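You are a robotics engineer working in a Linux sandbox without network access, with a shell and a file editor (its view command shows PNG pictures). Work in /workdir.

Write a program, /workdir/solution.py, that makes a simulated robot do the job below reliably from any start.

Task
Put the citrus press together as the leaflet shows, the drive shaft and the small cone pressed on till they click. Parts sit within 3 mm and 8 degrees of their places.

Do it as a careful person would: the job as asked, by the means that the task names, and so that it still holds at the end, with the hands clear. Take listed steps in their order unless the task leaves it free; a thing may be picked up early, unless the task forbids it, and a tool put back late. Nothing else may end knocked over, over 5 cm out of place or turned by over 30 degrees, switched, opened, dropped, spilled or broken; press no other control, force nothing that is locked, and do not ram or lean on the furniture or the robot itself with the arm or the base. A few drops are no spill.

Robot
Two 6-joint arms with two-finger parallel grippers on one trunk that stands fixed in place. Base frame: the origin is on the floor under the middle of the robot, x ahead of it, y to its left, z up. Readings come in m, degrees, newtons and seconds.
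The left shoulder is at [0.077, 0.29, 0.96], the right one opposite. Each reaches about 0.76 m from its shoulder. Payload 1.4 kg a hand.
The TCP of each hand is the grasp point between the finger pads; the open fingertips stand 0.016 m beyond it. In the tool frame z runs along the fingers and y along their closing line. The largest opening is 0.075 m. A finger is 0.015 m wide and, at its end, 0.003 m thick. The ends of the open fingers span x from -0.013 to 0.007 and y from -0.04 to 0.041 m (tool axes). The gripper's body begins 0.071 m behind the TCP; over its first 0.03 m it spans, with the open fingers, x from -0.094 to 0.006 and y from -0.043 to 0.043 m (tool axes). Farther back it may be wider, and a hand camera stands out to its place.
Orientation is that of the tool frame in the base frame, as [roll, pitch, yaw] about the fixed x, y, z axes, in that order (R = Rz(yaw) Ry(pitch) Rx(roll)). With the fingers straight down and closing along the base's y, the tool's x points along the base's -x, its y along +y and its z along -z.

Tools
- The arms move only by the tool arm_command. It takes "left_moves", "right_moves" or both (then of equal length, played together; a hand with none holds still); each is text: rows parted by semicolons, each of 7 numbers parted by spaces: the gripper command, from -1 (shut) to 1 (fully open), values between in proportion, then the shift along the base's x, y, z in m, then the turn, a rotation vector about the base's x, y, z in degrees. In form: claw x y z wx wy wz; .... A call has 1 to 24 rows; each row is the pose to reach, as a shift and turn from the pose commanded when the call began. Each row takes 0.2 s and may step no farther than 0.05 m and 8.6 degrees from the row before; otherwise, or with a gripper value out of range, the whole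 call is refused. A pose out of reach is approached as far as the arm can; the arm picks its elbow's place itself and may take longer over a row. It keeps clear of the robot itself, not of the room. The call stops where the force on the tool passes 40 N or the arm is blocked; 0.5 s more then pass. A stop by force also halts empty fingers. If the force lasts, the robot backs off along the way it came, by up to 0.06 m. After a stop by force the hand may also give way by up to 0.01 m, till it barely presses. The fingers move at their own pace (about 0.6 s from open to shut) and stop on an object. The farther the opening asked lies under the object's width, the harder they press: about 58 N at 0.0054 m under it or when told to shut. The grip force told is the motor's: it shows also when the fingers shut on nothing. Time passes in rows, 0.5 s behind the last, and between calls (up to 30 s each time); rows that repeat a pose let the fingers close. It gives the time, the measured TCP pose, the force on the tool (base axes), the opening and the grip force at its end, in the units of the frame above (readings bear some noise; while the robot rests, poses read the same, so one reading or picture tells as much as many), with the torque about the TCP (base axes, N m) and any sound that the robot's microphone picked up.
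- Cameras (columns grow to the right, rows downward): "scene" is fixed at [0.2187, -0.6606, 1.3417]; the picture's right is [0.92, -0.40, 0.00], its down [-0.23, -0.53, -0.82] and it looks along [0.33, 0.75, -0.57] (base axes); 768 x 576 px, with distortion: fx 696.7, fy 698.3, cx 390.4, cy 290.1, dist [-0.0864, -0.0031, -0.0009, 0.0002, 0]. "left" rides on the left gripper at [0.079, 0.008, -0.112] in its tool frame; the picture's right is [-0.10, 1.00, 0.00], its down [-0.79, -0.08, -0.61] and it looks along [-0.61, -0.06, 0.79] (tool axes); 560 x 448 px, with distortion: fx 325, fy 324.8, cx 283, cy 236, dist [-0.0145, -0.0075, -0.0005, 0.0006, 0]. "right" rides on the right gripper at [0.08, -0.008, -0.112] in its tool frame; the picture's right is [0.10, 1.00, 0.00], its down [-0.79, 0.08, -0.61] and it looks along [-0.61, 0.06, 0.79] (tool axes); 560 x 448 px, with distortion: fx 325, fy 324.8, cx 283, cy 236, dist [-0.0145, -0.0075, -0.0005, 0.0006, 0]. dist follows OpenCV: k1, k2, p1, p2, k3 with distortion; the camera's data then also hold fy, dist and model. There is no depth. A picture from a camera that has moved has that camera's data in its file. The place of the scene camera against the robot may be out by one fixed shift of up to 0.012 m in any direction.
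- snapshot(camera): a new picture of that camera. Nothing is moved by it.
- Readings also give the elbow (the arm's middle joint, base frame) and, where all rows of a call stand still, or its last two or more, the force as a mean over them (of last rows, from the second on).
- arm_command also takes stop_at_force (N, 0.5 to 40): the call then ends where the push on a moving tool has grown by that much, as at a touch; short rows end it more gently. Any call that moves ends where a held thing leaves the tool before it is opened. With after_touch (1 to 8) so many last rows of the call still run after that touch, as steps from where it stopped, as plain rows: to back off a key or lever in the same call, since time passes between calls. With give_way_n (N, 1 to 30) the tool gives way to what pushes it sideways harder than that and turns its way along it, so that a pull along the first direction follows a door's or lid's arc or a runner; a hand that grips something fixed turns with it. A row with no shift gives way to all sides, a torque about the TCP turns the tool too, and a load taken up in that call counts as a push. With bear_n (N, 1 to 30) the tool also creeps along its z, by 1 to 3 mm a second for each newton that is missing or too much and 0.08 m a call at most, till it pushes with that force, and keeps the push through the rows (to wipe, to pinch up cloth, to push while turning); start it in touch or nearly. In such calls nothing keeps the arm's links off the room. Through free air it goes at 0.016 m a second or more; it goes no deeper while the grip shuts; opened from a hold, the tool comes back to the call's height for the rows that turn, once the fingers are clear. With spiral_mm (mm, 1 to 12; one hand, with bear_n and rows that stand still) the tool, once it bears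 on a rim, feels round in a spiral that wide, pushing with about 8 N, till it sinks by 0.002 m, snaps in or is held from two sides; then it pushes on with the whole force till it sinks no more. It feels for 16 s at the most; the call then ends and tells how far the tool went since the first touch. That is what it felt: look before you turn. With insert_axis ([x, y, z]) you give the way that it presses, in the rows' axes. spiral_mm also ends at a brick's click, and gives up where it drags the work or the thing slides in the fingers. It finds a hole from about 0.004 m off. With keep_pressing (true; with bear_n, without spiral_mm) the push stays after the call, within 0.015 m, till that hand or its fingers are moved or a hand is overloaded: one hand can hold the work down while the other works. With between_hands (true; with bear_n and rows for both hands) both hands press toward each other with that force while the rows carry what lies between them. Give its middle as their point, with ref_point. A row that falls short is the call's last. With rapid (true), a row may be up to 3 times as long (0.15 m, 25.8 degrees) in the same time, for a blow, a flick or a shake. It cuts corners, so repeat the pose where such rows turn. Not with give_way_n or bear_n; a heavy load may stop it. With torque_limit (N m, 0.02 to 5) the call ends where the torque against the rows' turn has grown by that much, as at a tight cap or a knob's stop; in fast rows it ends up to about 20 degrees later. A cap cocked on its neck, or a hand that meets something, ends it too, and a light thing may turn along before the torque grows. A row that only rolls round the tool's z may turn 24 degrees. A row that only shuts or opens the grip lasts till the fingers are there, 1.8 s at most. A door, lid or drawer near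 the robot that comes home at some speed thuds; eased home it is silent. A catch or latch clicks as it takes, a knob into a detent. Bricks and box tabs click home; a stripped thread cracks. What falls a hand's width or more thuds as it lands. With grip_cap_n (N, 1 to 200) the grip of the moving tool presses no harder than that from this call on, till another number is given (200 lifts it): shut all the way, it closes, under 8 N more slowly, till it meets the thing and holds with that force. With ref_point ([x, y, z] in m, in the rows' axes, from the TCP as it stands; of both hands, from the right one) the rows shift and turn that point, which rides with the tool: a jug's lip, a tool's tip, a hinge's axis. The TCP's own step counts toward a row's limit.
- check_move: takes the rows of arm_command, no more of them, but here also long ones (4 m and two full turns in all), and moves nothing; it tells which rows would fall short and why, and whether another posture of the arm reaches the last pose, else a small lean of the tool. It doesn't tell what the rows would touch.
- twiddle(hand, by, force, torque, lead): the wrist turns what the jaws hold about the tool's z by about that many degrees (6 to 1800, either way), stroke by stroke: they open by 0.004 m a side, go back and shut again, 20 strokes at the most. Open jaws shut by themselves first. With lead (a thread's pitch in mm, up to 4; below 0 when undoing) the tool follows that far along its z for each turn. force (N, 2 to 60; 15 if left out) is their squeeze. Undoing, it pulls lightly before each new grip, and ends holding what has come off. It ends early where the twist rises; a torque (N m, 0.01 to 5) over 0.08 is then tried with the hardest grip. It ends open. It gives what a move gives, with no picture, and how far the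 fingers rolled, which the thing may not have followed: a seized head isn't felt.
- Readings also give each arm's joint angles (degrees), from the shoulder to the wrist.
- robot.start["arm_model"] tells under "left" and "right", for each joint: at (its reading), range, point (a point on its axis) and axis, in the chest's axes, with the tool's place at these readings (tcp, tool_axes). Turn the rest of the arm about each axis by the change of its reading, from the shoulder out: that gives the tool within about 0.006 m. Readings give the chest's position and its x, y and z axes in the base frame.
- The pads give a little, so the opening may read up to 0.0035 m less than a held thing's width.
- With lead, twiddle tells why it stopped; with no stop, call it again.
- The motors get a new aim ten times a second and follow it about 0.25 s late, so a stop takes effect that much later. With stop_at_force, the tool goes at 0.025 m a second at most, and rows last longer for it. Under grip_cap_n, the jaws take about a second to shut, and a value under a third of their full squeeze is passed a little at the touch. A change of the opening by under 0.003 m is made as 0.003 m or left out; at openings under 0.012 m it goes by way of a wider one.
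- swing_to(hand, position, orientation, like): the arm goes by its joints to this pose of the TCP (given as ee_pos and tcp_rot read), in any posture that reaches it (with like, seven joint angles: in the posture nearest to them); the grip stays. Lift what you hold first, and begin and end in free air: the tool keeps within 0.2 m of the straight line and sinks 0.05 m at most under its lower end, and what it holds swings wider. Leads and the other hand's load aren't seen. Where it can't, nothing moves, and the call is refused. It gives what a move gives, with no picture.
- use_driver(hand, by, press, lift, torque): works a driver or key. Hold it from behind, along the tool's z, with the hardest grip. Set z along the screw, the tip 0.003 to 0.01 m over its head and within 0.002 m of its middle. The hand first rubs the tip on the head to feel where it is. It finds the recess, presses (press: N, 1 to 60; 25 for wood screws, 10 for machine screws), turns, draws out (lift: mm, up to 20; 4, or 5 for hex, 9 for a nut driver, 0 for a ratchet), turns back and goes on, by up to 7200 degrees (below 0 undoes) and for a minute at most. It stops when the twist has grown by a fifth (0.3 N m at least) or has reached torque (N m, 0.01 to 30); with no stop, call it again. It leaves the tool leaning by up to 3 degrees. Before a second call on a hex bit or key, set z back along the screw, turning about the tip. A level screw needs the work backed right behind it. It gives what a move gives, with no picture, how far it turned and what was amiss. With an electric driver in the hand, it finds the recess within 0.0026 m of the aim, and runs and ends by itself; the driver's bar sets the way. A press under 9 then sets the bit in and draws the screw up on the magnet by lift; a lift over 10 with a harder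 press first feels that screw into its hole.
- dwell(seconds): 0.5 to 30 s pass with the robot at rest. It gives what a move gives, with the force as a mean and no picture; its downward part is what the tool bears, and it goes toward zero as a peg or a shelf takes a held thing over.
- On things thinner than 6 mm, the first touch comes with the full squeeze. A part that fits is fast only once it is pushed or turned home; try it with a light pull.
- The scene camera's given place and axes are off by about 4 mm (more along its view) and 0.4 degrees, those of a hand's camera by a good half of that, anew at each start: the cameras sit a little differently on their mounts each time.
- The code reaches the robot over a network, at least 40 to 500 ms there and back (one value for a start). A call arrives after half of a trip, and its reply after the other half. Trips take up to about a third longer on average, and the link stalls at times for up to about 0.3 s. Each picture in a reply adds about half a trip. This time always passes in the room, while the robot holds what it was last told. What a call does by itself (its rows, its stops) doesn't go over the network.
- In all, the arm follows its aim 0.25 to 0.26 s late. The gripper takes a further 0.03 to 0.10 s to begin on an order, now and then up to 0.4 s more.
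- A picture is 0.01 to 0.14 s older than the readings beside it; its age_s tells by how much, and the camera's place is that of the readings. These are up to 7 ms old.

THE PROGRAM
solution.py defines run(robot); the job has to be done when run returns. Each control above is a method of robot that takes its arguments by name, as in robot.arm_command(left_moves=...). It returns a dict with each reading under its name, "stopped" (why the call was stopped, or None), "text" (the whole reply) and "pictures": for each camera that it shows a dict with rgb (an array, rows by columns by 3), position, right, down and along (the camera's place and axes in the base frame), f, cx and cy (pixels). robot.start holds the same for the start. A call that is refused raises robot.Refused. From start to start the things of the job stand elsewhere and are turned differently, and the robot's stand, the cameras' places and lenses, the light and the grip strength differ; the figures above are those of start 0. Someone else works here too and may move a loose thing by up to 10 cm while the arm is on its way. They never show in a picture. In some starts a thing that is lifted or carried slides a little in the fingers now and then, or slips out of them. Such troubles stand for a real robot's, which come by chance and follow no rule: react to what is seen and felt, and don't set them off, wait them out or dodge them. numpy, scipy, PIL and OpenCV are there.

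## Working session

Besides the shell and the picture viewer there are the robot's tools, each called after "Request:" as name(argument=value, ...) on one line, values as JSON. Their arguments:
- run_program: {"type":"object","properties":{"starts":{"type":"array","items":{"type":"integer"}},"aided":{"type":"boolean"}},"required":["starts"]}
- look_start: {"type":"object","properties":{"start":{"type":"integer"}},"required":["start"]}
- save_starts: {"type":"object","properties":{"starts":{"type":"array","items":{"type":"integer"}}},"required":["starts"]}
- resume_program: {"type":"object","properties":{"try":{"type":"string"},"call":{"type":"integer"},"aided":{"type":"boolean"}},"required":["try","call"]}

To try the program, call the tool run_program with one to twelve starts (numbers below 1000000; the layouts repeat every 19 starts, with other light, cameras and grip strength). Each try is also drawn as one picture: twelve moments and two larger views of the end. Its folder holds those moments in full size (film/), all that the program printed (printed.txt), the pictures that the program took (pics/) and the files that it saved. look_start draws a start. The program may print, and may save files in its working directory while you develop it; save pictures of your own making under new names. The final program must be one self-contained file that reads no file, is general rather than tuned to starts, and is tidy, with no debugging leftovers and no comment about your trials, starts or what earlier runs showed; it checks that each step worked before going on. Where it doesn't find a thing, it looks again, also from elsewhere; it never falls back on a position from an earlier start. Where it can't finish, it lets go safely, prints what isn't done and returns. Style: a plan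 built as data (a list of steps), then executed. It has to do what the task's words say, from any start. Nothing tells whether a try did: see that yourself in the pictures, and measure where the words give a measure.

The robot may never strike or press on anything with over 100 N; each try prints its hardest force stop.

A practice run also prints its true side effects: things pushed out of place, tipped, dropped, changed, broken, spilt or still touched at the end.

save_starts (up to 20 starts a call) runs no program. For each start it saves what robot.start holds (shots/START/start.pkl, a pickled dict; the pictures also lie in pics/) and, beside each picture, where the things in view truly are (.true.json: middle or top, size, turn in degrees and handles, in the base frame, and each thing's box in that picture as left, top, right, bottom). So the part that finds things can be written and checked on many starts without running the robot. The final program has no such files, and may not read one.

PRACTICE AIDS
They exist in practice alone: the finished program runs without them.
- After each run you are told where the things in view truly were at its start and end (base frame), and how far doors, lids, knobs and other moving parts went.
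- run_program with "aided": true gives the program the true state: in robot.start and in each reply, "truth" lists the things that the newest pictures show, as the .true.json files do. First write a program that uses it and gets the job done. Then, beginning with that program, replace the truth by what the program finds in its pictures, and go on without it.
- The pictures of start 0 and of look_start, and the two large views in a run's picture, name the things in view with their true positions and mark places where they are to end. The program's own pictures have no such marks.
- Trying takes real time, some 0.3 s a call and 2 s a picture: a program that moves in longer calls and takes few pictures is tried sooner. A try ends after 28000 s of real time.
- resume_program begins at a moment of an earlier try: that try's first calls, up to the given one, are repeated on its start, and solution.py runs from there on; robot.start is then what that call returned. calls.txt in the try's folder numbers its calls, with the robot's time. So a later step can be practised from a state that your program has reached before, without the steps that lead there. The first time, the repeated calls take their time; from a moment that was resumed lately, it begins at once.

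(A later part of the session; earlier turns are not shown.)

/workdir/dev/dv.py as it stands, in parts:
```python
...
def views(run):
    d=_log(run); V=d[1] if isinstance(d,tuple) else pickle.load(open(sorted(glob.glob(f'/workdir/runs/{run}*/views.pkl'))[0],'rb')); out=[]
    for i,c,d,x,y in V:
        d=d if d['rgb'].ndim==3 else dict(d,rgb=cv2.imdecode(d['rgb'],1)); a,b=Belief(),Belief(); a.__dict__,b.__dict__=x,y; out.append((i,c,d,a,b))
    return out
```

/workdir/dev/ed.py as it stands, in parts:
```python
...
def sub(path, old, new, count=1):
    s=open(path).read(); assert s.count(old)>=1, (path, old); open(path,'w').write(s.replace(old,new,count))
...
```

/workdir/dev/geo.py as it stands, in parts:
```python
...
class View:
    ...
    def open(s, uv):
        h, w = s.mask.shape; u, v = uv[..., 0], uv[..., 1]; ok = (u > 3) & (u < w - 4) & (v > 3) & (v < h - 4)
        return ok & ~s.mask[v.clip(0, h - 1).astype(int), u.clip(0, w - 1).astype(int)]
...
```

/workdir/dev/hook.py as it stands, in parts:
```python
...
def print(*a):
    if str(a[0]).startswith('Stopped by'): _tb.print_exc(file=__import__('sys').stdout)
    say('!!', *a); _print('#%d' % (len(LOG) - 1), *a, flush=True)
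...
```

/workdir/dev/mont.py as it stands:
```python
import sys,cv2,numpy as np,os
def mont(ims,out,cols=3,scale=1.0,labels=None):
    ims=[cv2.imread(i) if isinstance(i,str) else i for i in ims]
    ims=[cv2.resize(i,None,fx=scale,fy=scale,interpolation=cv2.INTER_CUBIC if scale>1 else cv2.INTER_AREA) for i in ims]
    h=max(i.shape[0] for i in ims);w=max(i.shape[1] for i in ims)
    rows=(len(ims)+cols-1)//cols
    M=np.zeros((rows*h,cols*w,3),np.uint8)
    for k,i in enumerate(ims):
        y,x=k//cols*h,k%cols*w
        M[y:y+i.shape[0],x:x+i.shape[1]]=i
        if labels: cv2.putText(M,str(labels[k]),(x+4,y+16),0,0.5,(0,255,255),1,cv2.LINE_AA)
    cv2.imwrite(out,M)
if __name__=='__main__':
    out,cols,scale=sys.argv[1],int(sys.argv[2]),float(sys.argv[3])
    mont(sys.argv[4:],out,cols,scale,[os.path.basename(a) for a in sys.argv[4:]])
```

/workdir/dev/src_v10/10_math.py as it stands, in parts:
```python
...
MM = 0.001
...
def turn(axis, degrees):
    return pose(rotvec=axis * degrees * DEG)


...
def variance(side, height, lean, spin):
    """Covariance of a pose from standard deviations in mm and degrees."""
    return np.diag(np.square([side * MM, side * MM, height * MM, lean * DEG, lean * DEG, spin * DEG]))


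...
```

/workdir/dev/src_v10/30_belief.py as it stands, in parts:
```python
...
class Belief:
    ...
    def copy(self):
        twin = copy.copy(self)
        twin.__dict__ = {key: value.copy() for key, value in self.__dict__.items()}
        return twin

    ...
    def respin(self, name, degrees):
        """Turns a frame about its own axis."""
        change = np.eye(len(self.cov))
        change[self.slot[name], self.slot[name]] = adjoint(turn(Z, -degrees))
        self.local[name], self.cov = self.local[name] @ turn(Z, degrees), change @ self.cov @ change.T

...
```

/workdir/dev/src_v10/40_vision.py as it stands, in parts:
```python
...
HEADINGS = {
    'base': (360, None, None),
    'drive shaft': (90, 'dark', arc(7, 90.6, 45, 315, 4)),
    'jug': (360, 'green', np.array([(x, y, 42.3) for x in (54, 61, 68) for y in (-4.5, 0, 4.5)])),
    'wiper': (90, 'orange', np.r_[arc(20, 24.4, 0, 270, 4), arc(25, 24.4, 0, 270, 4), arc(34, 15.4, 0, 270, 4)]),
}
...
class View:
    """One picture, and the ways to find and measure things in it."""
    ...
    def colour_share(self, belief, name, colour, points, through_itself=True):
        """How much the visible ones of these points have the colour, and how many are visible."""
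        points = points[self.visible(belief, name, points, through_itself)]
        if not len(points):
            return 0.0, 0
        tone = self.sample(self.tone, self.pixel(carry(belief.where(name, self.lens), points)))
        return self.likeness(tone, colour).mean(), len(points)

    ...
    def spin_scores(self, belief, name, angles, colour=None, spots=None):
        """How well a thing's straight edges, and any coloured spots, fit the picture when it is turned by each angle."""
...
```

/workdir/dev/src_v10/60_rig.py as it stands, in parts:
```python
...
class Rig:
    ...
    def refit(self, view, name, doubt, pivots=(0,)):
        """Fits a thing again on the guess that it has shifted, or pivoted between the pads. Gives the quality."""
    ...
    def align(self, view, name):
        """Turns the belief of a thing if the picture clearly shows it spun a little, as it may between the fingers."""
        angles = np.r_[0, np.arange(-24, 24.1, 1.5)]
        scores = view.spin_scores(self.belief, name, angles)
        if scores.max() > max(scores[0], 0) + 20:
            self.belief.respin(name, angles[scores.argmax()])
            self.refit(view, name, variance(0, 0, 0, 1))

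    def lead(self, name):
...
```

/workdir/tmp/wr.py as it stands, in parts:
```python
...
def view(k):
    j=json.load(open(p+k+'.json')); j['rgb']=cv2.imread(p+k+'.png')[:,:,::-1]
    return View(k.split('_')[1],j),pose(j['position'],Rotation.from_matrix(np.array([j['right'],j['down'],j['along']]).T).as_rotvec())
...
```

```bash
cd /workdir && cat > tmp/al2.py <<'EOF'
import sys; sys.path.insert(0,'/workdir/dev')
from dv import *
import re
for run in sys.argv[1:]:
    det=open(glob.glob(f'/workdir/runs/{run}*/detail.txt')[0]).read()
    done={m[1]:int(m[0]) for m in re.findall(r'#(\d+) DONE (\w+)',det)}
    span={'drive shaft':(0,done['shad']),'jug':(done['rins'],done['jugj']),'wiper':(done['strs'],done['wipw'])}
    for i,c,d,x,y in views(run):
        for name,(a,b) in span.items():
            if a<i<=b and y.parent.get(name) not in (None,'shaft holder'):
                v=View(c,d); ang=np.r_[0,np.arange(-30,30.1,1.5)]; colour,spots=HEADINGS[name][1:]
                out=[]
                for pert in (0,12,-18):
                    z=y.copy(); z.local[name]=y.local[name]@turn(Z,pert)
                    for mode in (0,1):
                        sc=v.spin_scores(z,name,ang,*((colour,spots) if mode else ()))
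                        g=z.copy(); g.local[name]=z.local[name]@turn(Z,ang[sc.argmax()])
                        sh,ct=v.colour_share(g,name,colour,spots*MM,False)
                        gain=sc.max()-max(sc[0],0)
                        out.append('%s%4.0f g%3.0f %3.0f%%/%-2d'%('*' if gain>20 else ' ',ang[sc.argmax()]+pert,gain,100*sh,ct))
                print(run,'#%-3d'%i,name[:5],c[0],str(y.parent[name])[0],'|'.join(out),flush=True)
EOF
(python tmp/al2.py 024_start127 024_start132 > tmp/al2a.txt &  python tmp/al2.py 024_start146 019_start83 > tmp/al2b.txt; wait); cat tmp/al2a.txt tmp/al2b.txt | cut -c5-
```

```text
start127 #24  drive r r    20 g  8   0%/0 |   20 g  8   0%/0 |   20 g  8   0%/0 |   20 g  8   0%/0 |  -16 g  1   0%/0 |  -16 g  1   0%/0 
start127 #27  drive r r    21 g  6   0%/0 |   21 g  6   0%/0 |   21 g  5   0%/0 |   21 g  5   0%/0 |  -15 g  1   0%/0 |  -15 g  1   0%/0 
start127 #31  drive r r    15 g  7   0%/0 |   15 g  7   0%/0 |   15 g  4   0%/0 |   15 g  4   0%/0 |  -14 g  2   0%/0 |  -14 g  2   0%/0 
start127 #66  drive r b     0 g  0  79%/4 |   -2 g  0  80%/4 |    0 g  8  79%/4 |   -2 g 13  80%/4 |    0 g 10  79%/4 |   -2 g 16  80%/4 
start127 #140 jug l l     0 g  0  24%/6 |    0 g  0  24%/6 |    0 g 18  24%/6 |    0 g 15  24%/6 |    0 g 18  24%/6 |    0 g 15  24%/6 
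start127 #145 jug l l     0 g  0  78%/6 |    0 g  0  78%/6 |*   0 g 30  78%/6 |*   0 g 38  78%/6 |*   0 g 30  78%/6 |*   0 g 38  78%/6 
start127 #157 jug l l * -15 g 26   5%/3 |  -15 g 14   5%/3 |* -15 g 38   5%/3 |* -15 g 33   5%/3 |* -15 g 35   5%/3 |* -15 g 31   5%/3 
start127 #178 jug l b    16 g 14  90%/9 |*  16 g 37  90%/9 |   16 g 14  90%/9 |*  16 g 31  90%/9 |   -8 g  7   5%/9 |    4 g  6  68%/9 
start127 #181 jug r b *  16 g 31  98%/9 |*  16 g 53  98%/9 |*  16 g 28  98%/9 |*  16 g 28  98%/9 |   12 g  4  98%/9 |*  12 g 25  98%/9 
start127 #184 jug l b     3 g  7   0%/0 |    3 g  4   0%/0 |    3 g 14   0%/0 |    3 g 14   0%/0 |    3 g 14   0%/0 |    3 g 14   0%/0 
start127 #188 jug l b    21 g  4   5%/7 |    0 g  0  86%/9 |   21 g 17   5%/7 |*   0 g 33  86%/9 |    0 g 13  86%/9 |*   0 g 33  86%/9 
start127 #192 jug l b    21 g  1   0%/0 |    0 g  0  59%/8 |   21 g 14   0%/0 |    0 g 19  59%/8 |    0 g 13  59%/8 |    0 g 19  59%/8 
start127 #207 jug l l     2 g  5  38%/1 |    2 g  5  38%/1 |    2 g 15  38%/1 |    2 g 15  38%/1 |    2 g 15  38%/1 |    2 g 15  38%/1 
start127 #209 jug l l     2 g  4  62%/1 |    2 g  5  62%/1 |    2 g 14  62%/1 |    2 g 15  62%/1 |    2 g 14  62%/1 |    2 g 15  62%/1 
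start127 #220 jug l l *  21 g 32   6%/3 |*  21 g 27   6%/3 |*  21 g 37   6%/3 |*  21 g 34   6%/3 |    9 g  8   7%/6 |    0 g  8   0%/0 
start127 #240 jug l b * -22 g 21  90%/9 |* -22 g 35  90%/9 |    3 g  8  84%/6 |    3 g 15  84%/6 |* -22 g 21  90%/9 |* -22 g 39  90%/9 
start127 #243 jug r b     0 g  0 100%/9 |    0 g  0 100%/9 |*   0 g 36 100%/9 |*   0 g 63 100%/9 |*   0 g 41 100%/9 |*   0 g 63 100%/9 
start127 #246 jug l b     0 g  0  93%/9 |    0 g  0  93%/9 |    0 g 13  93%/9 |*   0 g 27  93%/9 |    0 g 13  93%/9 |*   0 g 32  93%/9 
start127 #251 jug r b     0 g  0   0%/0 |    0 g  0   0%/0 |    0 g  1   0%/0 |    0 g  1   0%/0 |    0 g  1   0%/0 |    0 g  1   0%/0 
start127 #254 jug r b     0 g  0  92%/9 |    0 g  0  92%/9 |*   0 g 35  92%/9 |*   0 g 70  92%/9 |*   0 g 35  92%/9 |*   0 g 70  92%/9 
start127 #270 jug r r     0 g  0  86%/9 |    0 g  0  86%/9 |*   0 g 46  86%/9 |*   0 g 80  86%/9 |*   0 g 46  86%/9 |*   0 g 80  86%/9 
start127 #272 jug r r     0 g  0 100%/9 |    0 g  0 100%/9 |*   0 g 49 100%/9 |*   0 g 93 100%/9 |*   0 g 49 100%/9 |*   0 g 93 100%/9 
start127 #282 jug r r     0 g  0 100%/9 |    0 g  0 100%/9 |*   0 g 47 100%/9 |*   0 g 91 100%/9 |*   0 g 47 100%/9 |*   0 g 91 100%/9 
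start127 #293 jug r b     0 g  0 100%/2 |    0 g  0 100%/2 |    0 g  3 100%/2 |    0 g  4 100%/2 |    0 g  3 100%/2 |    0 g  4 100%/2 
start127 #296 jug l b    22 g  6   0%/0 |    0 g  0  89%/9 |   22 g 16   0%/0 |*   0 g 27  89%/9 |    0 g 10  89%/9 |*   0 g 27  89%/9 
start127 #366 wiper r r     0 g  0  92%/7 |    0 g  0  92%/7 |*   0 g107  92%/7 |*   0 g153  92%/7 |*   0 g107  92%/7 |*   0 g153  92%/7 
start127 #369 wiper r r     0 g  0  94%/7 |    0 g  0  94%/7 |*   0 g108  94%/7 |*   0 g156  94%/7 |*   0 g108  94%/7 |*   0 g156  94%/7 
start127 #374 wiper r r     0 g  0  95%/7 |    0 g  0  95%/7 |*   0 g 94  95%/7 |*   0 g143  95%/7 |*   0 g 94  95%/7 |*   0 g143  95%/7 
start127 #389 wiper r b     0 g  0  99%/12|    0 g  0  99%/12|*   0 g108  99%/12|*   0 g208  99%/12|*   0 g108  99%/12|*   0 g208  99%/12
start132 #27  drive r r     2 g  1   0%/0 |    2 g  1   0%/0 |    2 g 17   0%/0 |    2 g 17   0%/0 |*   2 g 21   0%/0 |*   2 g 21   0%/0 
start132 #30  drive r r     2 g  1   0%/0 |    2 g  1   0%/0 |*   2 g 22   0%/0 |*   2 g 22   0%/0 |*   2 g 29   0%/0 |*   2 g 29   0%/0 
start132 #32  drive r r     2 g  0   0%/0 |    2 g  0   0%/0 |*   2 g 21   0%/0 |*   2 g 21   0%/0 |*   2 g 29   0%/0 |*   2 g 29   0%/0 
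start132 #70  drive r b     2 g  1  34%/4 |    0 g  0  47%/4 |    2 g 16  34%/4 |*   0 g 21  47%/4 |*   2 g 32  34%/4 |*   0 g 34  47%/4 
start132 #161 jug r r     0 g  0   0%/0 |    0 g  0   0%/0 |*   0 g 20   0%/0 |*   0 g 20   0%/0 |*   0 g 21   0%/0 |*   0 g 21   0%/0 
start132 #165 jug r r     0 g  0   0%/0 |    0 g  0   0%/0 |*   0 g 21   0%/0 |*   0 g 21   0%/0 |*   0 g 22   0%/0 |*   0 g 22   0%/0 
start132 #177 jug r r     0 g  0   0%/0 |    0 g  0   0%/0 |    0 g 10   0%/0 |    0 g 10   0%/0 |    0 g 10   0%/0 |    0 g 10   0%/0 
start132 #189 jug r b     0 g  0  85%/9 |    0 g  0  85%/9 |    0 g  9  85%/9 |*   0 g 30  85%/9 |    0 g  9  85%/9 |    0 g 12  85%/9 
start132 #192 jug l b    27 g  6   0%/0 |    0 g  0  94%/9 |   27 g 18   0%/0 |*   0 g 31  94%/9 |    0 g 13  94%/9 |*   0 g 31  94%/9 
start132 #195 jug r b     0 g  0 100%/9 |    0 g  0 100%/9 |*   0 g 37 100%/9 |*   0 g 59 100%/9 |*   0 g 37 100%/9 |*   0 g 59 100%/9 
start132 #199 jug r b     0 g  0  76%/9 |    0 g  0  76%/9 |*   0 g 22  76%/9 |*   0 g 37  76%/9 |*   0 g 26  76%/9 |*   0 g 37  76%/9 
start132 #204 jug r b     0 g  0  82%/9 |    0 g  0  82%/9 |*   0 g 46  82%/9 |*   0 g 73  82%/9 |*   0 g 46  82%/9 |*   0 g 73  82%/9 
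start132 #220 jug r r     0 g  0  73%/9 |    0 g  0  73%/9 |*   0 g 57  73%/9 |*   0 g 81  73%/9 |*   0 g 59  73%/9 |*   0 g 81  73%/9 
start132 #221 jug r r     0 g  0  73%/9 |    0 g  0  73%/9 |*   0 g 56  73%/9 |*   0 g 81  73%/9 |*   0 g 58  73%/9 |*   0 g 81  73%/9 
start132 #234 jug r r     0 g  0  81%/9 |    0 g  0  81%/9 |*   0 g 53  81%/9 |*   0 g 81  81%/9 |*   0 g 53  81%/9 |*   0 g 81  81%/9 
start132 #245 jug r b     0 g  0  76%/9 |    0 g  0  76%/9 |*   0 g 27  76%/9 |*   0 g 44  76%/9 |*   0 g 31  76%/9 |*   0 g 44  76%/9 
start132 #248 jug l b    27 g  9   0%/0 |   -2 g  1  93%/9 |   27 g 17   0%/0 |*  -2 g 27  93%/9 |   -2 g  9  93%/9 |*  -2 g 27  93%/9 
start132 #306 wiper l l     0 g  0  79%/7 |    0 g  0  79%/7 |*   0 g125  79%/7 |*   0 g160  79%/7 |*   0 g125  79%/7 |*   0 g160  79%/7 
start132 #310 wiper l l     0 g  0  70%/7 |    0 g  0  70%/7 |*   0 g115  70%/7 |*   0 g142  70%/7 |*   0 g115  70%/7 |*   0 g142  70%/7 
start132 #314 wiper l l     0 g  0  82%/7 |    0 g  0  82%/7 |*   0 g103  82%/7 |*   0 g141  82%/7 |*   0 g103  82%/7 |*   0 g141  82%/7 
start132 #329 wiper l b     0 g  0  77%/12|    0 g  0  77%/12|*   0 g112  77%/12|*   0 g174  77%/12|*   0 g112  77%/12|*   0 g174  77%/12
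start146 #23  drive r r     0 g  0   0%/0 |    0 g  0   0%/0 |    0 g  8   0%/0 |    0 g  8   0%/0 |    0 g 10   0%/0 |    0 g 10   0%/0 
start146 #26  drive r r     0 g  0   0%/0 |    0 g  0   0%/0 |    0 g  9   0%/0 |    0 g  9   0%/0 |    0 g 10   0%/0 |    0 g 10   0%/0 
start146 #28  drive r r     0 g  0   0%/0 |    0 g  0   0%/0 |    0 g  8   0%/0 |    0 g  8   0%/0 |    0 g 11   0%/0 |    0 g 11   0%/0 
start146 #62  drive r b     0 g  0  79%/4 |    0 g  0  79%/4 |    0 g 12  79%/4 |    0 g 16  79%/4 |    0 g 12  79%/4 |    0 g 16  79%/4 
start146 #142 jug l l     0 g  0  31%/6 |    0 g  0  31%/6 |*   0 g 22  31%/6 |    0 g 20  31%/6 |*   0 g 22  31%/6 |*   0 g 20  31%/6 
start146 #147 jug l l     0 g  0  80%/6 |    0 g  0  80%/6 |*   0 g 29  80%/6 |*   0 g 37  80%/6 |*   0 g 29  80%/6 |*   0 g 37  80%/6 
start146 #159 jug l l * -18 g 28   7%/3 |  -18 g 15   7%/3 |* -18 g 46   7%/3 |* -18 g 41   7%/3 |  -18 g  0   7%/3 |  -18 g  0   7%/3 
start146 #177 jug l b    -2 g 12  37%/6 |*  21 g 31  90%/9 |   -2 g 14  37%/6 |*  21 g 34  90%/9 |   -2 g 14  37%/6 |    6 g 14  85%/7 
start146 #180 jug r b *  21 g 33  99%/9 |*  21 g 57  99%/9 |*  21 g 33  99%/9 |*  21 g 54  99%/9 |    9 g -3  39%/9 |   12 g  3  67%/9 
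start146 #183 jug l b     0 g  0   0%/0 |    0 g  0   0%/0 |    0 g 15   0%/0 |    0 g 14   0%/0 |    0 g 15   0%/0 |    0 g 13   0%/0 
start146 #187 jug l b     0 g  0  89%/9 |    0 g  0  89%/9 |    0 g 18  89%/9 |*   0 g 40  89%/9 |    0 g 18  89%/9 |*   0 g 40  89%/9 
start146 #190 jug l b     0 g  0  65%/8 |    0 g  0  65%/8 |    0 g 18  65%/8 |*   0 g 27  65%/8 |    0 g 18  65%/8 |*   0 g 27  65%/8 
start146 #208 jug l l     0 g  0  83%/1 |    0 g  0  83%/1 |    0 g 10  83%/1 |    0 g 16  83%/1 |    0 g 16  83%/1 |    0 g 16  83%/1 
start146 #210 jug l l     0 g  0  97%/1 |    0 g  0  97%/1 |    0 g 16  97%/1 |    0 g 17  97%/1 |    0 g 16  97%/1 |    0 g 17  97%/1 
start146 #221 jug l l    20 g 18   7%/6 |   20 g  8   7%/6 |*  20 g 26   7%/6 |   20 g 17   7%/6 |    0 g  8  94%/1 |    0 g  9  94%/1 
start146 #233 jug l b     0 g  0  94%/9 |    0 g  0  94%/9 |    0 g 12  94%/9 |*   0 g 37  94%/9 |    0 g 12  94%/9 |*   0 g 37  94%/9 
start146 #236 jug r b     0 g  0 100%/9 |    0 g  0 100%/9 |*   0 g 30 100%/9 |*   0 g 54 100%/9 |*   0 g 32 100%/9 |*   0 g 54 100%/9 
start146 #304 wiper r r     0 g  0  48%/6 |   -2 g  2  68%/7 |*   0 g133  48%/6 |*  -2 g141  68%/7 |*   0 g133  48%/6 |*  -2 g141  68%/7 
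start146 #307 wiper r r     0 g  0  96%/6 |    0 g  0  96%/6 |*   0 g115  96%/6 |*   0 g159  96%/6 |*   0 g115  96%/6 |*   0 g159  96%/6 
start146 #312 wiper r r     0 g  0  92%/6 |    0 g  0  92%/6 |*   0 g106  92%/6 |*   0 g147  92%/6 |*   0 g106  92%/6 |*   0 g147  92%/6 
start146 #328 wiper r b     0 g  0  94%/12|    0 g  0  94%/12|*   0 g119  94%/12|*   0 g210  94%/12|*   0 g119  94%/12|*   0 g210  94%/12
start83 #23  drive l l     2 g  1   0%/0 |    2 g  1   0%/0 |    2 g  8   0%/0 |    2 g  8   0%/0 |    2 g  8   0%/0 |    2 g  8   0%/0 
start83 #25  drive l l     0 g  0   0%/0 |    0 g  0   0%/0 |    0 g 11   0%/0 |    0 g 11   0%/0 |    0 g 11   0%/0 |    0 g 11   0%/0 
start83 #29  drive l l     0 g  0   0%/0 |    0 g  0   0%/0 |    0 g 10   0%/0 |    0 g 10   0%/0 |    0 g  9   0%/0 |    0 g  9   0%/0 
start83 #55  drive l b     6 g  1  50%/4 |    6 g  2  50%/4 |    6 g  2  50%/4 |    6 g  2  50%/4 |    6 g  9  50%/4 |    6 g 12  50%/4 
start83 #135 jug l l     0 g  0  43%/9 |    0 g  0  43%/9 |*   0 g 53  43%/9 |*   0 g 55  43%/9 |*   0 g 53  43%/9 |*   0 g 55  43%/9 
start83 #140 jug l l *  -6 g 75  71%/9 |*  -6 g 98  71%/9 |*  -6 g 75  71%/9 |*  -6 g 98  71%/9 |*  -6 g 72  71%/9 |*  -6 g 98  71%/9 
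start83 #152 jug l l *  -6 g 35  29%/4 |*  -8 g 34  38%/5 |*  -6 g 35  29%/4 |*  -8 g 34  38%/5 |*  -6 g 34  29%/4 |*  -8 g 34  38%/5 
start83 #163 jug l b    -8 g 18  93%/7 |*  -8 g 25  93%/7 |   -8 g 18  93%/7 |*  -8 g 28  93%/7 |   -8 g 18  93%/7 |*  -8 g 32  93%/7 
start83 #218 wiper l l     0 g  0  61%/6 |    0 g  0  61%/6 |*   0 g125  61%/6 |*   0 g141  61%/6 |*   0 g125  61%/6 |*   0 g141  61%/6 
start83 #221 wiper l l     0 g  0  66%/6 |    0 g  0  66%/6 |*   0 g 99  66%/6 |*   0 g119  66%/6 |*   0 g 99  66%/6 |*   0 g119  66%/6 
start83 #225 wiper l l     0 g  0  69%/6 |    0 g  0  69%/6 |*   0 g103  69%/6 |*   0 g125  69%/6 |*   0 g103  69%/6 |*   0 g125  69%/6 
start83 #260 wiper l b     0 g  0  60%/12|    0 g  0  60%/12|*   0 g100  60%/12|*   0 g132  60%/12|*   0 g100  60%/12|*   0 g132  60%/12
```

```bash
cd /workdir && PYTHONPATH=dev python - <<'EOF'
from ed import *
sub(R, '''        angles = np.r_[0, np.arange(-24, 24.1, 1.5)]
        scores = view.spin_scores(self.belief, name, angles)
        if scores.max() > max(scores[0], 0) + 20:
            self.belief.respin(name, angles[scores.argmax()])
            self.refit(view, name, variance(0, 0, 0, 1))
''', '''        angles, (_, colour, spots) = np.r_[0, np.arange(-30, 30.1, 1.5)], HEADINGS[name]
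        scores = view.spin_scores(self.belief, name, angles, colour, spots)
        if scores.max() > max(scores[0], 0) + 20:
            spun = self.belief.copy()
            spun.respin(name, angles[scores.argmax()])
            share, count = view.colour_share(spun, name, colour, spots * MM, through_itself=False)
            if share > 0.15 or not count:       # the edges alone may be another thing's
                self.belief = spun
                self.refit(view, name, variance(0, 0, 0, 1))
''')
EOF
cat dev/build.sh; grep -n "def respin" -A14 dev/src/30_belief.py; sed -n '/#104/,/#152/p' runs/024_start132/detail.txt | cut -c1-200 | head -60
```

```text
#!/bin/bash
# build.sh [extra files]: solution.py = sources + extras; dev/sol.py = sources only (for offline tests)
cd /workdir; cat dev/src/*.py > dev/sol.py; cat dev/src/*.py "$@" > solution.py
118:    def respin(self, name, degrees):
119-        """Turns a frame about its own axis."""
120-        change = np.eye(len(self.cov))
121-        change[self.slot[name], self.slot[name]] = adjoint(turn(Z, -degrees))
122-        self.local[name], self.cov = self.local[name] @ turn(Z, degrees), change @ self.cov @ change.T
123-
124-    def grip(self, name, hand):
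125-        """Lets a thing ride with the hand, whose fingers have centred it between them."""
126-        self.attach(name, hand)
127-        local = self.local[name] = self.local[name].copy()
128-        pinch = local[:3, 3] + local[:3, 2] * (inverse(local) @ PINCH)[2, 3]
129-        local[1, 3] -= pinch[1]
130-        self.loosen(name, variance(0.3, 0.3, 0.7, 1.5))
131-
132-    def sliding(self, name, shift, pivot):
#104   thread 85 True [ 0.6 85.8  0.4] z-3
#106   thread 77.5 True [ 0.4 76.9  0.4] z-3
#107  v18 l strs 1.09(0.6) basb 1.21(0.3) shad 0.99(0.4) rins 0.78(0.5) covd 1.01(0.6) jugj 0.91(0.5)
#107   RESPIN jug -135.3
#107   refit jug 0.90
#107    in hand [ 6.3  0.  17.9] lean 35.9 w 29.0 f 11.9
#109  v19 r basb 1.09(0.4) wipw 1.01(0.3) hols 1.16(0.3) strs 1.16(0.4) cons 1.05(0.5) jugj 0.91(0.5) shad 1.09(0.5) rins 0.69(1.1) domy 1.03(0.6) covd 1.48(0.4)
#109   RESPIN jug 153.2
#109   refit jug 0.88
#112   thread 66.5 True [ 1.6 66.8  0.3] z-2
#116   thread 77.5 True [ 1.3 76.8  0.3] z5
#123   thread 66.5 True [ 0.9 65.7  0.4] z-3
#126   thread 77.5 True [ 2.  78.3  0.2] z-1
#130   thread 66.5 True [ 0.6 65.7  0.2] z1
#134   thread 57.5 True [ 0.7 57.6  0.2] z-3
#140   thread 3 True [0.2 2.6 0.2] z-3
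#141   press 4 F [-0.23, 0.25, 2.47] moved [-2.2 -0.  -3.4  0.2  0.5 -0.1]
#142   home [0.8 1.3 0.4]
#145  v20 l strs 1.08(1.2) basb 1.23(0.9) shad 0.93(0.9) rins 0.96(0.9) covd 0.91(1.3) jugj 1.13(0.5)
#145 DONE rins in base: [-0.1  0.1 50. ] tilt 0.9 head 150.1 t 244 real 354
#145 PICK jug right cost 2.7 yaw 107 lean 22 stop None
#150  v21 r jugj 1.09(2.2) wipw 1.14(2.2) hols 1.22(2.4) basb 0.97(1.9) domy 0.94(3.4)
#150   RESPIN jug -13.9
#150   refit jug 1.17
#156  v22 r wipw 1.12(1.1) jugj 1.22(1.1) basb 0.81(1.1) hols 1.20(1.2) domy 1.08(1.1)
#161  v23 r wipw 1.10(0.5) jugj 1.13(0.5) hols 1.18(0.5) basb 0.92(0.4) domy 0.67(0.7)
#161    in hand [13.6  0.  41.1] lean 21.8 w 35.6 f 59.4
#165  v24 r strs 0.65(2.2) basb 1.04(2.1) jugj 1.15(0.1) covd 1.14(2.1) shad 0.52(2.1) rins 1.04(2.1)
#165    in hand [13.6 -0.  41. ] lean 21.8 w 35.6 f 59.0
#176   thread 24.5 True [ 0.3 24.8  0. ] z0
#177  v25 r basb 0.91(1.2) strs 0.73(1.2) jugj 1.10(0.1) covd 0.97(1.0) shad 0.98(1.2) rins 0.48(1.2)
#177    in hand [13.6 -0.  41.1] lean 21.8 w 35.6 f 59.1
#181   thread 13.5 True [ 0.1 13.4  0.3] z-0
#184   thread 4.5 True [0.4 3.8 0.2] z-0
#184   thread 3 True [0.4 3.8 0.2] z-0
#185   press 4 F [-0.8, -0.82, 2.44] moved [-1.2 -0.8 -3.6 -0.1  0.2 -0.1]
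#186   home [1.2 0.3 0.2]
#189  v26 r strs 1.02(1.0) basb 0.81(1.0) covd 1.12(1.1) jugj 1.12(1.5) shad 1.04(1.0) rins 0.71(1.2)
#192  v27 l basb 0.95(3.3) strs 0.80(3.4) covd 0.89(3.5) jugj 0.88(3.1) cons 1.07(3.7) shad 0.91(3.2) conl 0.98(4.0) rins 0.62(3.1)
#195  v28 r basb 0.96(2.0) strs 1.18(1.8) jugj 1.04(1.9) wipw 1.04(2.2) cons 1.06(1.8) hols 1.19(2.1) shad 1.11(1.9) rins 0.74(1.8) domy 0.80(2.9) covd 1.37(1.6)
#195 !! jug: it does not sit in its place
#197 PICK jug right cost 1.3 yaw 28 lean 22 stop None
#199  v29 r basb 0.85(0.7) strs 1.19(0.6) jugj 1.16(0.6) wipw 1.10(0.7) shad 1.00(0.6) rins 0.70(0.7) domy 0.87(0.8)
#204  v30 r basb 0.87(1.1) strs 1.02(1.0) jugj 1.03(1.1) shad 0.95(1.1) rins 0.48(1.1) wipw 1.24(1.2) domy 0.79(1.3)
#218   thread 94.0 True [ 0.9 93.6  0.2] z6
#220  v31 r basb 1.03(0.9) jugj 1.00(0.6) strs 1.18(0.7) shad 0.69(0.8) wipw 1.22(0.5) rins 0.97(0.8) domy 0.93(0.8)
#220    in hand [14.9  0.3 41.3] lean 21.8 w 36.4 f 59.1
#221  v32 r basb 1.02(0.0) jugj 1.02(0.2) strs 1.21(0.1) shad 0.73(0.0) wipw 1.20(0.1) rins 0.98(0.0) domy 0.95(0.1)
#221    in hand [14.8  0.3 41.4] lean 21.7 w 36.4 f 59.1
#233   thread 24.5 True [ 0.4 23.9  0.1] z-0
#234  v33 r basb 0.94(0.6) strs 1.02(0.7) jugj 1.03(0.1) shad 1.03(0.7) rins 0.47(0.7) wipw 1.26(0.6) domy 0.84(0.8)
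#234    in hand [14.8  0.3 41.5] lean 21.7 w 36.4 f 59.1
#237   thread 13.5 True [ 0.2 13.9  0.1] z1
#240   thread 4.5 True [0.5 3.9 0.1] z0
#240   thread 3 True [0.5 3.9 0.1] z0
#241   press 4 F [-2.04, -1.42, 2.11] moved [-1.1  1.2 -4.1 -0.2  0.1  0.2]
#242   home [ 1.  -0.   0.2]
#245  v34 r basb 0.87(0.5) strs 1.17(0.6) jugj 1.09(0.4) wipw 1.16(0.3) shad 1.04(0.4) rins 0.69(0.4) domy 0.91(0.6)
#248  v35 l basb 0.95(2.3) strs 0.79(2.2) covd 0.89(2.2) jugj 0.77(2.2) cons 1.12(2.6) shad 0.92(2.4) conl 0.96(2.5) rins 0.62(2.4)
#248 DONE jugj in base: [ 0.  -0.2 49.7] tilt 0.3 head -0.8 t 416 real 542
```

```bash
cd /workdir && cat dev/src/50_plan.py && cat tmp/mo.py && sed -n '/DONE wipw/,/#425/p' runs/024_start127/detail.txt | cut -c1-220
```

```text
# ---------------------------------------------------------------- the plan

TURN = 15
YAWS = np.arange(0, 360, TURN)
LEANS = (-35, -28, -14, 0, 8, 15, 22, 29, 36, 43, 50, 57)


@dataclass(frozen=True)
class Step:
    """One part of the leaflet. Lengths are in mm."""
    part: str
    seat: float                 # height of its foot over the base's foot
    width: float                # where the fingers take it
    tip: float                  # how high over its foot the fingertips are then
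    gates: tuple                # heights over the seat at which it has to find its way into a close fit
    period: int = TURN          # turn after which it fits again
    leeway: float = 6           # degrees by which it may sit turned from such a fit
    sides: tuple = tuple(YAWS)  # headings from which the fingers can take it
    shut: float = 0             # the opening that holds it, where a full squeeze would squash it
    clicks: bool = False
    socket: bool = False        # its heading shows only from below


PLAN = [
    Step('drive shaft', seat=50, width=18, tip=30, gates=(14,), period=90, clicks=True),
    Step('seal ring', seat=50, width=30, tip=3, gates=(91, 63.5), shut=27.3),
    Step('jug', seat=50, width=37.2, tip=28, gates=(10.5,), period=360, leeway=3.5),
    Step('strainer', seat=94.6, width=26.4, tip=8, gates=(46, 21.7)),
    Step('wiper', seat=101.3, width=24, tip=19, gates=(25,), period=90, sides=(45, 135, 225, 315)),
    Step('small cone', seat=128.3, width=42, tip=7, gates=(13,), period=90, clicks=True, socket=True),
    Step('large cone', seat=131.1, width=58, tip=4.5, gates=(20,)),
    Step('dust cover', seat=111.7, width=22, tip=82.5, gates=(9,)),
]


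# ---------------------------------------------------------------- free space

FAR = 40 * MM
SKINS = {shape: shape.skin(spacing * MM) for shapes, spacing in (
    (FINGERS.values(), 5), ([PALM], 12), (ARM_LINKS.values(), 30), ([CAMERA, *SHAPES.values()], 8)) for shape in shapes}
MARGINS = {PALM: 4 * MM, CAMERA: 4 * MM, **dict.fromkeys(ARM_LINKS.values(), 10 * MM)}


class Space:
    """The free space for one arm, and ways through it.

    The bounds (near, far, right, left) enclose the parts on the table. The leaflet stands behind
    them, and whatever lies beside them is taken to be in the way.
    """

    def __init__(self, belief, bounds, hand):
        self.belief, self.bounds, self.hand = belief, bounds, hand
        held = [name for name in belief.things() if belief.parent[name] == hand]
        self.load = [(SHAPES[name], belief.local[name]) for name in held]
        self.obstacles = [(shape, inverse(T), 25 * MM * (owner in SIDE))
                          for owner, shape, T in belief.bodies() if owner != hand and owner not in held]

    def gaps(self, points):
        """Distance of each point from the nearest obstacle, up to FAR."""
        x, y, z = points.T
        _, far, right, left = self.bounds
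        floor = TABLE + np.clip(1.2 * (np.maximum(right - y, y - left) - 20 * MM), 0, 0.12)
        leaflet = np.maximum(far + 12 * MM + 0.25 * (z - TABLE) - x, z - 1.06)
        best = np.minimum.reduce([z - floor, leaflet, np.full(len(z), FAR)])
        for shape, into, margin in self.obstacles:
            local = carry(into, points)
            near = ((local - shape.middle) ** 2).sum(1) < (shape.size + FAR + margin) ** 2
            if near.any():
                best[near] = np.minimum(best[near], shape.distance(local[near]) - margin)
        return best

    def slack(self, joints, opening):
        """How far the arm and its load stay from everything at these readings, beyond their margins."""
        tcp = self.belief.tcp_at(self.hand, joints)
        bodies = [body for body in arm_bodies(self.hand, joints, tcp, opening) if body[0] is not ARM_LINKS[1]]
        bodies += [(shape, tcp @ local) for shape, local in self.load]
        points = np.vstack([carry(T, SKINS[shape]) for shape, T in bodies])
        margins = np.concatenate([np.full(len(SKINS[shape]), MARGINS.get(shape, 0)) for shape, _ in bodies])
        gripper = points[:sum(len(SKINS[shape]) for shape, _ in bodies[:3])]
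        from_shoulder = np.linalg.norm(gripper[:, :2] - shoulder(self.hand)[:2], axis=1).min() - 0.11
        as_read = carry(link_poses(self.hand, joints)[-1] @ inverse(tcp), gripper)   # the robot guards its stand by this
        return min((self.gaps(points) - margins).min(), from_shoulder, STAND.distance(as_read).min() - 1.5 * MM)

    def nearest_joints(self, tcp):
        return self.belief.reading_for(self.hand, tcp).clip(JOINT_LOW + 6, JOINT_HIGH - 6)

    def route(self, goal, opening):
        """Joint readings that lead to the goal's readings over everything in the way, and the way's least slack."""
        start = self.belief.joints[self.hand]
        ends = [self.belief.tcp_at(self.hand, joints) for joints in (start, goal)]
        wanted = min(20 * MM, self.slack(start, opening) - MM, self.slack(goal, opening) - MM)
        top = max(T[2, 3] for T in ends)
        middle = (start + goal) / 2
        ready = np.array([middle[0], 5, 90, 70, 90, middle[5]])
        ways = [[start, goal]]
        for vias in ([], [ready]):
            for rise in (0, 0.025, 0.05, 0.09, 0.14, 0.2):
                up, over = (self.nearest_joints(raised(T, top + rise - T[2, 3])) for T in ends)
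                ways.append([start, up, *vias, over, goal])
        best = None
        for way in ways:
            least = np.inf
            for joints in (q for a, b in zip(way, way[1:]) for q in between(self.hand, a, b, 15 * MM)):
                least = min(least, self.slack(joints, opening))
                if best and least <= best[1]:
                    break
            else:
                best = way, least
                if least >= wanted:
                    break
        return best


# ---------------------------------------------------------------- ways to take a part

LIFT = 45 * MM
REGRIP = 1.5        # what it costs to set a part down and take it anew
AWKWARD = 4.5       # over this cost, ways round are looked for


def grasp_pose(step, yaw, lean):
    """The TCP in the part's frame, with the fingertips on its axis."""
    return hand_pose(step.tip * MM * Z, yaw, lean) @ pose(-np.array([1 + np.clip(lean / 7, -4, 4), 0, 15.5]) * MM)


def top_of(belief, name):
    """The height of a thing with all that sits on it."""
    return max(belief.where(thing)[2, 3] + SHAPES[thing].height
               for thing in [name] + [thing for thing in belief.things() if belief.parent[thing] == name])


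def open_width(step):
    return min((step.width + 15) * MM, FULL_OPENING)


def approach_height(belief, step):
    """How far over its grip the fingertips are clear of a part, and of the press if it is on that."""
    crest = top_of(belief, belief.parent[step.part] or step.part)
    return crest - belief.where(step.part)[2, 3] - step.tip * MM


class Site:
    """A place for a part, and how awkward it is for a hand to stand at it there and to rise from it."""

    def __init__(self, belief, bounds, step, place, rise):
        self.step, self.place, self.rise, self.spaces = step, place, rise, {}
        for hand in SIDE:
            alone = belief.copy()
            alone.forget(OTHER[hand])
            alone.put(step.part, None, place, LYING_LOOSE)
            alone.joints.pop(OTHER[hand])
            self.spaces[hand] = Space(alone, bounds, hand)

    def cost(self, hand, grasp, least_slack=0.5 * MM):
        space, tcp = self.spaces[hand], self.place @ grasp
        postures = [space.belief.reading_for(hand, raised(tcp, height)) for height in (0, self.rise / 2, self.rise)]
        room = min(map(joint_room, postures))
        if room < 2:
            return np.inf
        tightness = 0
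        for joints in postures:
            slack = space.slack(joints, open_width(self.step))
            if slack < least_slack:
                return np.inf
            tightness += 2 * MM / (slack - least_slack + 1.5 * MM)
        roll, spin = abs(postures[0][4] - 90), abs(postures[0][5])
        return max(0, 14 - room) ** 2 / 50 + roll / 60 + spin / 150 + tightness + self.hidden(hand, tcp)

    def hidden(self, hand, tcp):
        """The share of the part that other things hide from the hand's camera."""
        shape, space = SHAPES[self.step.part], self.spaces[hand]
        points = carry(self.place, arc(0.7 * shape.radius, 0.7 * shape.height, 0, 315, 8))
        eye = (tcp @ space.belief.local[hand + ' lens'])[:3, 3]
        return np.any([other.hides(carry(into, points), carry(into, eye))
                       for other, into, _ in space.obstacles if other is not shape], axis=0).mean()

    @cached_property
    def costs(self):
        """The cost for each hand, lean and yaw."""
        return np.array([[[self.cost(hand, grasp_pose(self.step, yaw, lean)) + abs(lean - 22) / 50
                           for yaw in YAWS] for lean in LEANS] for hand in SIDE])

    def roomy(self):
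        """For each turn of the part on the table here, whether it stays clear of the other things."""
        shape, space = SHAPES[self.step.part], self.spaces['left']
        others = copy.copy(space)
        others.obstacles = [obstacle for obstacle in space.obstacles if obstacle[0] is not shape]
        points = SKINS[shape][SKINS[shape][:, 2] > 8 * MM]
        return np.array([others.gaps(carry(self.place @ turn(Z, spin), points)).min() > 6 * MM for spin in YAWS])


def free_spots(belief, bounds, part, shunned=None):
    """Up to two places among the things on the table with room for the part, well away from a shunned thing."""
    near, far, right, left = bounds
    x, y = GRID[..., 0], GRID[..., 1]
    room = np.minimum.reduce([x - near + 15 * MM, x - 0.2, far - x + 10 * MM, y - right + 15 * MM, left - y + 15 * MM])
    for name in belief.things():
        if name != part and belief.parent[name] is None:
            reach = 0.13 if name == shunned else SHAPES[name].radius if name == 'jug' else SHAPES[name].reach
            room = np.minimum(room, np.linalg.norm(GRID - belief.where(name)[:3, 3], axis=2) - reach)
    room -= min(SHAPES[part].reach, 52 * MM)
    score = (room > 10 * MM) * (room.clip(0, 50 * MM) + 0.25 * (1 - np.hypot(x - 0.4, y / 2)))
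    return [pose(GRID[spot]) for spot in peaks(score, 2, 15, 0.5)]


@dataclass
class Move:
    """How to take a part, and where to set it down if it isn't to go straight to its seat."""
    cost: float
    step: Step = None
    hand: str = None
    grasp: np.ndarray = None
    stop: np.ndarray = None


def cheapest(moves):
    return min(moves, key=lambda move: move.cost, default=Move(np.inf))


def legs(step, here, there):
    """The cost of a carry between two sites, by the part's turn here, its turn there, hand, lean and side."""
    yaws = (YAWS[:, None] + step.sides) % 360 // TURN
    return np.moveaxis(here[:, :, yaws], 2, 0)[:, None] + np.moveaxis(there[:, :, yaws], 2, 0)


def first_leg(step, here, there, rest, place=None):
    """The best carry between two sites, where rest is the cost still to come for each turn of the part there."""
    total = legs(step, here, there)[0] + rest[:, None, None, None]
    spin, hand, lean, side = np.unravel_index(total.argmin(), total.shape)
    return Move(total.min(), step, list(SIDE)[hand], grasp_pose(step, step.sides[side], LEANS[lean]),
                None if place is None else place @ turn(Z, YAWS[spin]))


def start_costs(belief, bounds, step, failed):
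    """The costs of taking a part from where it stands, raised for grips like those that failed."""
    start = belief.where(step.part)
    costs = Site(belief, bounds, step, start, approach_height(belief, step) + 28 * MM).costs
    for part, hand, yaw in failed:
        costs[list(SIDE).index(hand), :, np.abs(wrap(YAWS + heading(start) - yaw)) < 20] += 1.5 * (part == step.part)
    return costs


def next_move(belief, bounds, step, seat, heading_known, failed):
    """The first leg of the easiest way to get a part to its seat (a Site)."""
    here, there = start_costs(belief, bounds, step, failed), seat.costs
    if not heading_known:
        best_quarter = there.reshape(len(SIDE), len(LEANS), -1, step.period // TURN).min(2)
        there = np.minimum(best_quarter, 9).mean(2, keepdims=True).repeat(len(YAWS), 2)
    at_seat = np.where(YAWS % step.period, np.inf, 0)

    def onward(costs, ahead, rest):
        return (legs(step, costs, ahead).min((2, 3, 4)) + rest).min(1) + REGRIP

    moves = [first_leg(step, here, there, at_seat)]
    if moves[0].cost > AWKWARD and here.min() < np.inf and step.part != 'drive shaft':
        on_the_spot = [upright(belief.where(step.part))] * (belief.parent[step.part] is None)
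        for place in on_the_spot + free_spots(belief, bounds, step.part):
            site = Site(belief, bounds, step, place, LIFT)
            blocked = np.where(site.roomy(), 0, np.inf)
            rest = onward(site.costs, there, at_seat) + blocked
            rest = np.minimum(rest, onward(site.costs, site.costs, rest) + blocked)
            moves.append(first_leg(step, here, site.costs, rest, place))
    return cheapest(moves)


def clearing_moves(belief, bounds, step, seat, heading_known, failed):
    """The moves that take a neighbour out of a part's way, each with the cost of the whole way."""
    for other in PLAN[PLAN.index(step) + 1:]:
        if belief.knows(other.part) and np.linalg.norm(belief.where(other.part, step.part)[:2, 3]) < 0.17:
            without = belief.copy()
            without.forget(other.part)
            rest = next_move(without, bounds, step, seat, heading_known, failed).cost + REGRIP
            for place in free_spots(belief, bounds, other.part, step.part) if rest < np.inf else ():
                site = Site(belief, bounds, other, place, LIFT)
                yield first_leg(other, start_costs(belief, bounds, other, failed), site.costs,
                                np.where(site.roomy(), rest, np.inf), place)
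import sys,os; sys.path.insert(0,'/workdir/dev')
from dv import *
MOTOR=Shape(blocks=[box((40,105),(-32,32),(-106,-35))]); SK=MOTOR.skin(.012)
for p in sorted(glob.glob('/workdir/runs/'+sys.argv[1]+'_*')):
    run=os.path.basename(p); d=pickle.load(open(p+'/log.pkl','rb')); L,V=d; s=int(run.split('start')[1])
    dome=round((shot(s%19)[1]['jug']['centre'][0]-.479)/.05)*.05+.435 if 'jug' in shot(s%19)[1] else .5
    k=0; b=None; best=(1,); bl=(1,)
    for i,(n,kw,o) in enumerate(L):
        while k<len(V) and V[k][0]<=i: b=Belief(); b.__dict__=V[k][4]; k+=1
        if n!='arm_command' or b is None: continue
        h='left' if 'left_moves' in kw else 'right'; q=joints_for(h,read_pose(o,h))+b.joint_errors(h)
        P=carry(link_poses(h,q)[3],SK)
        for t in b.things():
            if b.parent[t] not in SIDE:
                best=min(best,(SHAPES[t].distance(carry(inverse(b.where(t)),P)).min(),t,i))
        bl=min(bl,(np.maximum(dome+.116+.268*(P[:,2]-TABLE)-P[:,0],P[:,2]-1.03).min(),i))
    if min(best[0],bl[0])<1: print(run,'L%d'%(s%19),'thing %.0f %s #%d'%(best[0]*1000,*best[1:]),'leaflet %.0f #%d'%(bl[0]*1000,bl[1]),flush=True)
#389 DONE wipw in base: [ -0.2   0.1 100.7] tilt 0.3 head 89.7 t 696 real 891
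#389 PICK small cone left cost 4.9 yaw -149 lean 43 stop None
#393  v56 l cons 0.91(6.1) conl 0.93(7.0) covd 0.00(5.8)
#396  v57 l cons 0.75(1.4) hols 0.83(1.5) conl 0.91(1.4)
#403  v58 l cons 0.73(0.6) conl 0.99(0.9) hols 0.79(1.0)
#403    in hand [ 8.7 -0.2 19.8] lean 43.2 w 40.5 f 57.1
#405  v59 l cons 0.81(0.5)
#405    in hand [ 8.3 -0.1 20. ] lean 42.6 w 40.5 f 57.3
#407  v60 r cons 1.04(7.3) domy 0.61(4.9)
#407   RESPIN small cone 9.2
#408   socket cons in left: [ 8.3 -0.1 20. ] tilt 137.3 head 159.5
#410  v61 l strs 0.81(4.2) wipw 0.76(4.6) cons 0.85(0.1) covd 0.77(4.6) basb 0.53(4.4) shad 0.44(4.4) conl 0.98(4.8) jugj 0.84(4.4)
#410    in hand [ 8.4 -0.  19.9] lean 42.8 w 40.5 f 57.1
#414   thread 27 True [ 0.5 27.6  0.3] z5
#415  v62 l strs 0.84(0.2) wipw 0.85(0.4) cons 0.93(0.0) covd 0.85(0.6) shad 0.64(0.4) conl 0.87(0.8) basb 0.45(0.4) jugj 0.62(0.4)
#415    in hand [ 8.5 -0.  19.9] lean 42.9 w 40.5 f 57.0
#421   thread 16 True [ 0.9 16.5  0.3] z-1
#424   thread 27 True [ 0.4 28.1  0.3] z3
#429   thread 16 True [ 0.2 16.9  0.3] z-1
#432   thread 7 True [0.9 7.8 0.4] z-3
#433   thread 3 True [0.9 3.9 0.3] z-4
#434   press 4 F [-0.82, -0.18, 1.68] moved [-0.4  0.6 -3.8  0.3  0.   0.2]
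#435   press 10 F [1.53, -1.69, 7.99] moved [-1.4  1.4 -5.4  0.4  0.1 -0. ]
#436   press 16 F [-0.03, -1.13, 12.36] moved [-3.1  2.  -7.8  1.   0.9 -0.1]
#437   press 21 F [0.4, -0.82, 17.89] moved [ -5.4   3.  -11.4   1.3   1.5  -0.1]
#438 l {} F [0.8, -2.2, 21.0] w 0.0405 57.3 ['heard: snap']
#438   press 26 F [1.26, -2.98, 20.75] moved [ -6.5   2.8 -14.    1.3   1.5  -0.4]
#439   home [ 1.1 -0.4  0.5]
#442  v63 l strs 0.79(0.2) cons 0.77(0.5) covd 0.86(0.5) wipw 0.67(0.2) conl 0.94(0.5)
#442 DONE cons in base: [  0.5  -0.  128.2] tilt 0.7 head 179.6 t 804 real 1043
#442 PICK dust cover left cost 7.7 yaw -59 lean 22 stop (array([364., 110.]), 30)
#445  v64 l covd 0.96(8.7) strs 0.94(7.5) basb 0.58(7.5) jugj 1.16(7.5) conl 0.91(9.2)
#450  v65 l covd 0.95(1.4) basb 0.69(1.4) conl 0.92(1.4) jugj 1.06(1.5)
#457  v66 l covd 0.95(0.6) strs 0.80(1.3) conl 1.01(1.0) basb 0.65(1.3) jugj 1.01(1.2)
#457    in hand [35.5 -0.3 91.8] lean 22.0 w 20.7 f 56.9
#461  v67 l covd 1.06(0.1) basb 0.67(3.7) strs 0.89(3.7) rins 0.42(3.7) cons 0.91(3.7) hols 1.05(2.2) wipw 0.61(3.6) jugj 0.93(3.7) domy 0.92(1.6)
#461    in hand [35.4 -0.2 91.8] lean 22.0 w 20.7 f 57.4
#465   thread 3 True [0.9 3.7 0.2] z-0
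#466   press 4 F [-0.21, 0.13, 2.88] moved [-3.   1.8 -3.6  0.3  0.5 -0. ]
#467   home [4.3 0.9 0.9]
#469 PICK large cone right cost 4.6 yaw -15 lean 28 stop None
#472  v68 r conl 1.16(6.4) basb 0.86(6.2)
#475  v69 r conl 1.08(1.0)
#482  v70 r conl 1.04(0.6)
#482    in hand [-4.8  0.  19.2] lean -28.4 w 56.5 f 57.2
#487  v71 r strs 0.97(1.3) conl 1.27(0.6) covd 1.50(3.2) jugj 1.36(1.8) domy 0.97(2.7)
#487    in hand [-4.4  0.1 18.7] lean -28.4 w 56.5 f 56.9
#491   thread 34 True [ 0.3 31.6  0.2] z0
#492  v72 r strs 0.89(0.5) conl 1.17(0.0) covd 1.42(0.8) jugj 1.58(0.6) wipw 0.19(0.5) domy 1.03(1.1)
#492    in hand [-4.4  0.1 18.7] lean -28.4 w 56.5 f 57.0
#496   thread 23 True [ 1.2 23.4  0.3] z-2
#499   thread 34 True [ 0.3 33.6  0.3] z4
#503   thread 23 True [ 0.6 23.7  0.5] z2
#506   thread 34 True [ 0.7 34.8  0.2] z3
#512   thread 23 True [ 0.4 20.1  0.3] z0
#514   thread 14 True [ 1.1 12.8  0.2] z-0
#516   thread 3 True [0.9 0.8 0.2] z2
#517   press 4 F [0.6, 1.29, 4.94] moved [-0.4  1.2 -1.7  0.1  0.3 -0.1]
#518   home [0.7 0.9 0.4]
#521  v73 r strs 0.97(0.7) conl 0.90(0.9) wipw 0.48(0.7) hols 0.94(1.4) covd 1.31(1.0) jugj 1.51(0.9) domy 0.97(2.1)
#521 DONE conl in base: [ -0.1   0.4 130.4] tilt 0.6 head -120.2 t 950 real 1199
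#521 PICK dust cover right cost 1.5 yaw 44 lean 22 stop None
#523  v74 r covd 0.93(2.7) strs 0.84(2.4) domy 0.80(2.8) basb 0.67(3.1) wipw 0.66(2.3) jugj 1.01(2.7)
#526  v75 r covd 0.85(0.4) basb 0.76(0.7) domy 0.73(0.3) strs 0.84(0.8) jugj 0.85(0.7)
#530  v76 r covd 0.84(0.6) strs 0.86(1.0) basb 0.76(1.1) domy 0.75(0.8) wipw 0.71(1.0) jugj 1.02(1.0)
#530    in hand [34.7 -0.2 92.2] lean 22.1 w 20.2 f 57.1
#534  v77 r covd 0.84(0.1) strs 0.46(2.2) conl 0.67(2.0) domy 0.89(2.9)
#534    in hand [34.8 -0.1 92.2] lean 22.1 w 20.2 f 57.3
#542   thread 23 True [ 0.5 23.3  0.1] z5
#543  v78 r strs 0.44(0.8) covd 0.88(0.2) conl 0.70(0.7) domy 0.85(0.6) wipw 0.40(0.8)
#543    in hand [34.7 -0.  92.2] lean 22.0 w 20.2 f 56.4
#548   thread 12 True [ 0.7 12.7  0.2] z2
#550   thread 23 True [ 0.8 22.6  0.1] z2
#554   thread 12 True [ 0.6 10.9  0.1] z2
#557   thread 3 True [0.3 2.3 0.1] z2
#557   thread 3 True [0.3 2.3 0.1] z2
#558   press 4 F [-0.14, -0.14, 2.57] moved [-1.9 -0.6 -4.6 -0.3  0.8 -0. ]
#559   home [ 3.1 -1.   0.9]
#562  v79 r conl 0.39(2.2) domy 0.84(1.1) wipw 0.36(2.2) strs 0.39(2.2) covd 1.06(3.2)
#562 DONE covd in base: [  0.2  -0.2 110.1] tilt 0.5 head 104.8 t 1016 real 1277
#563 !! The citrus press is together.
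```

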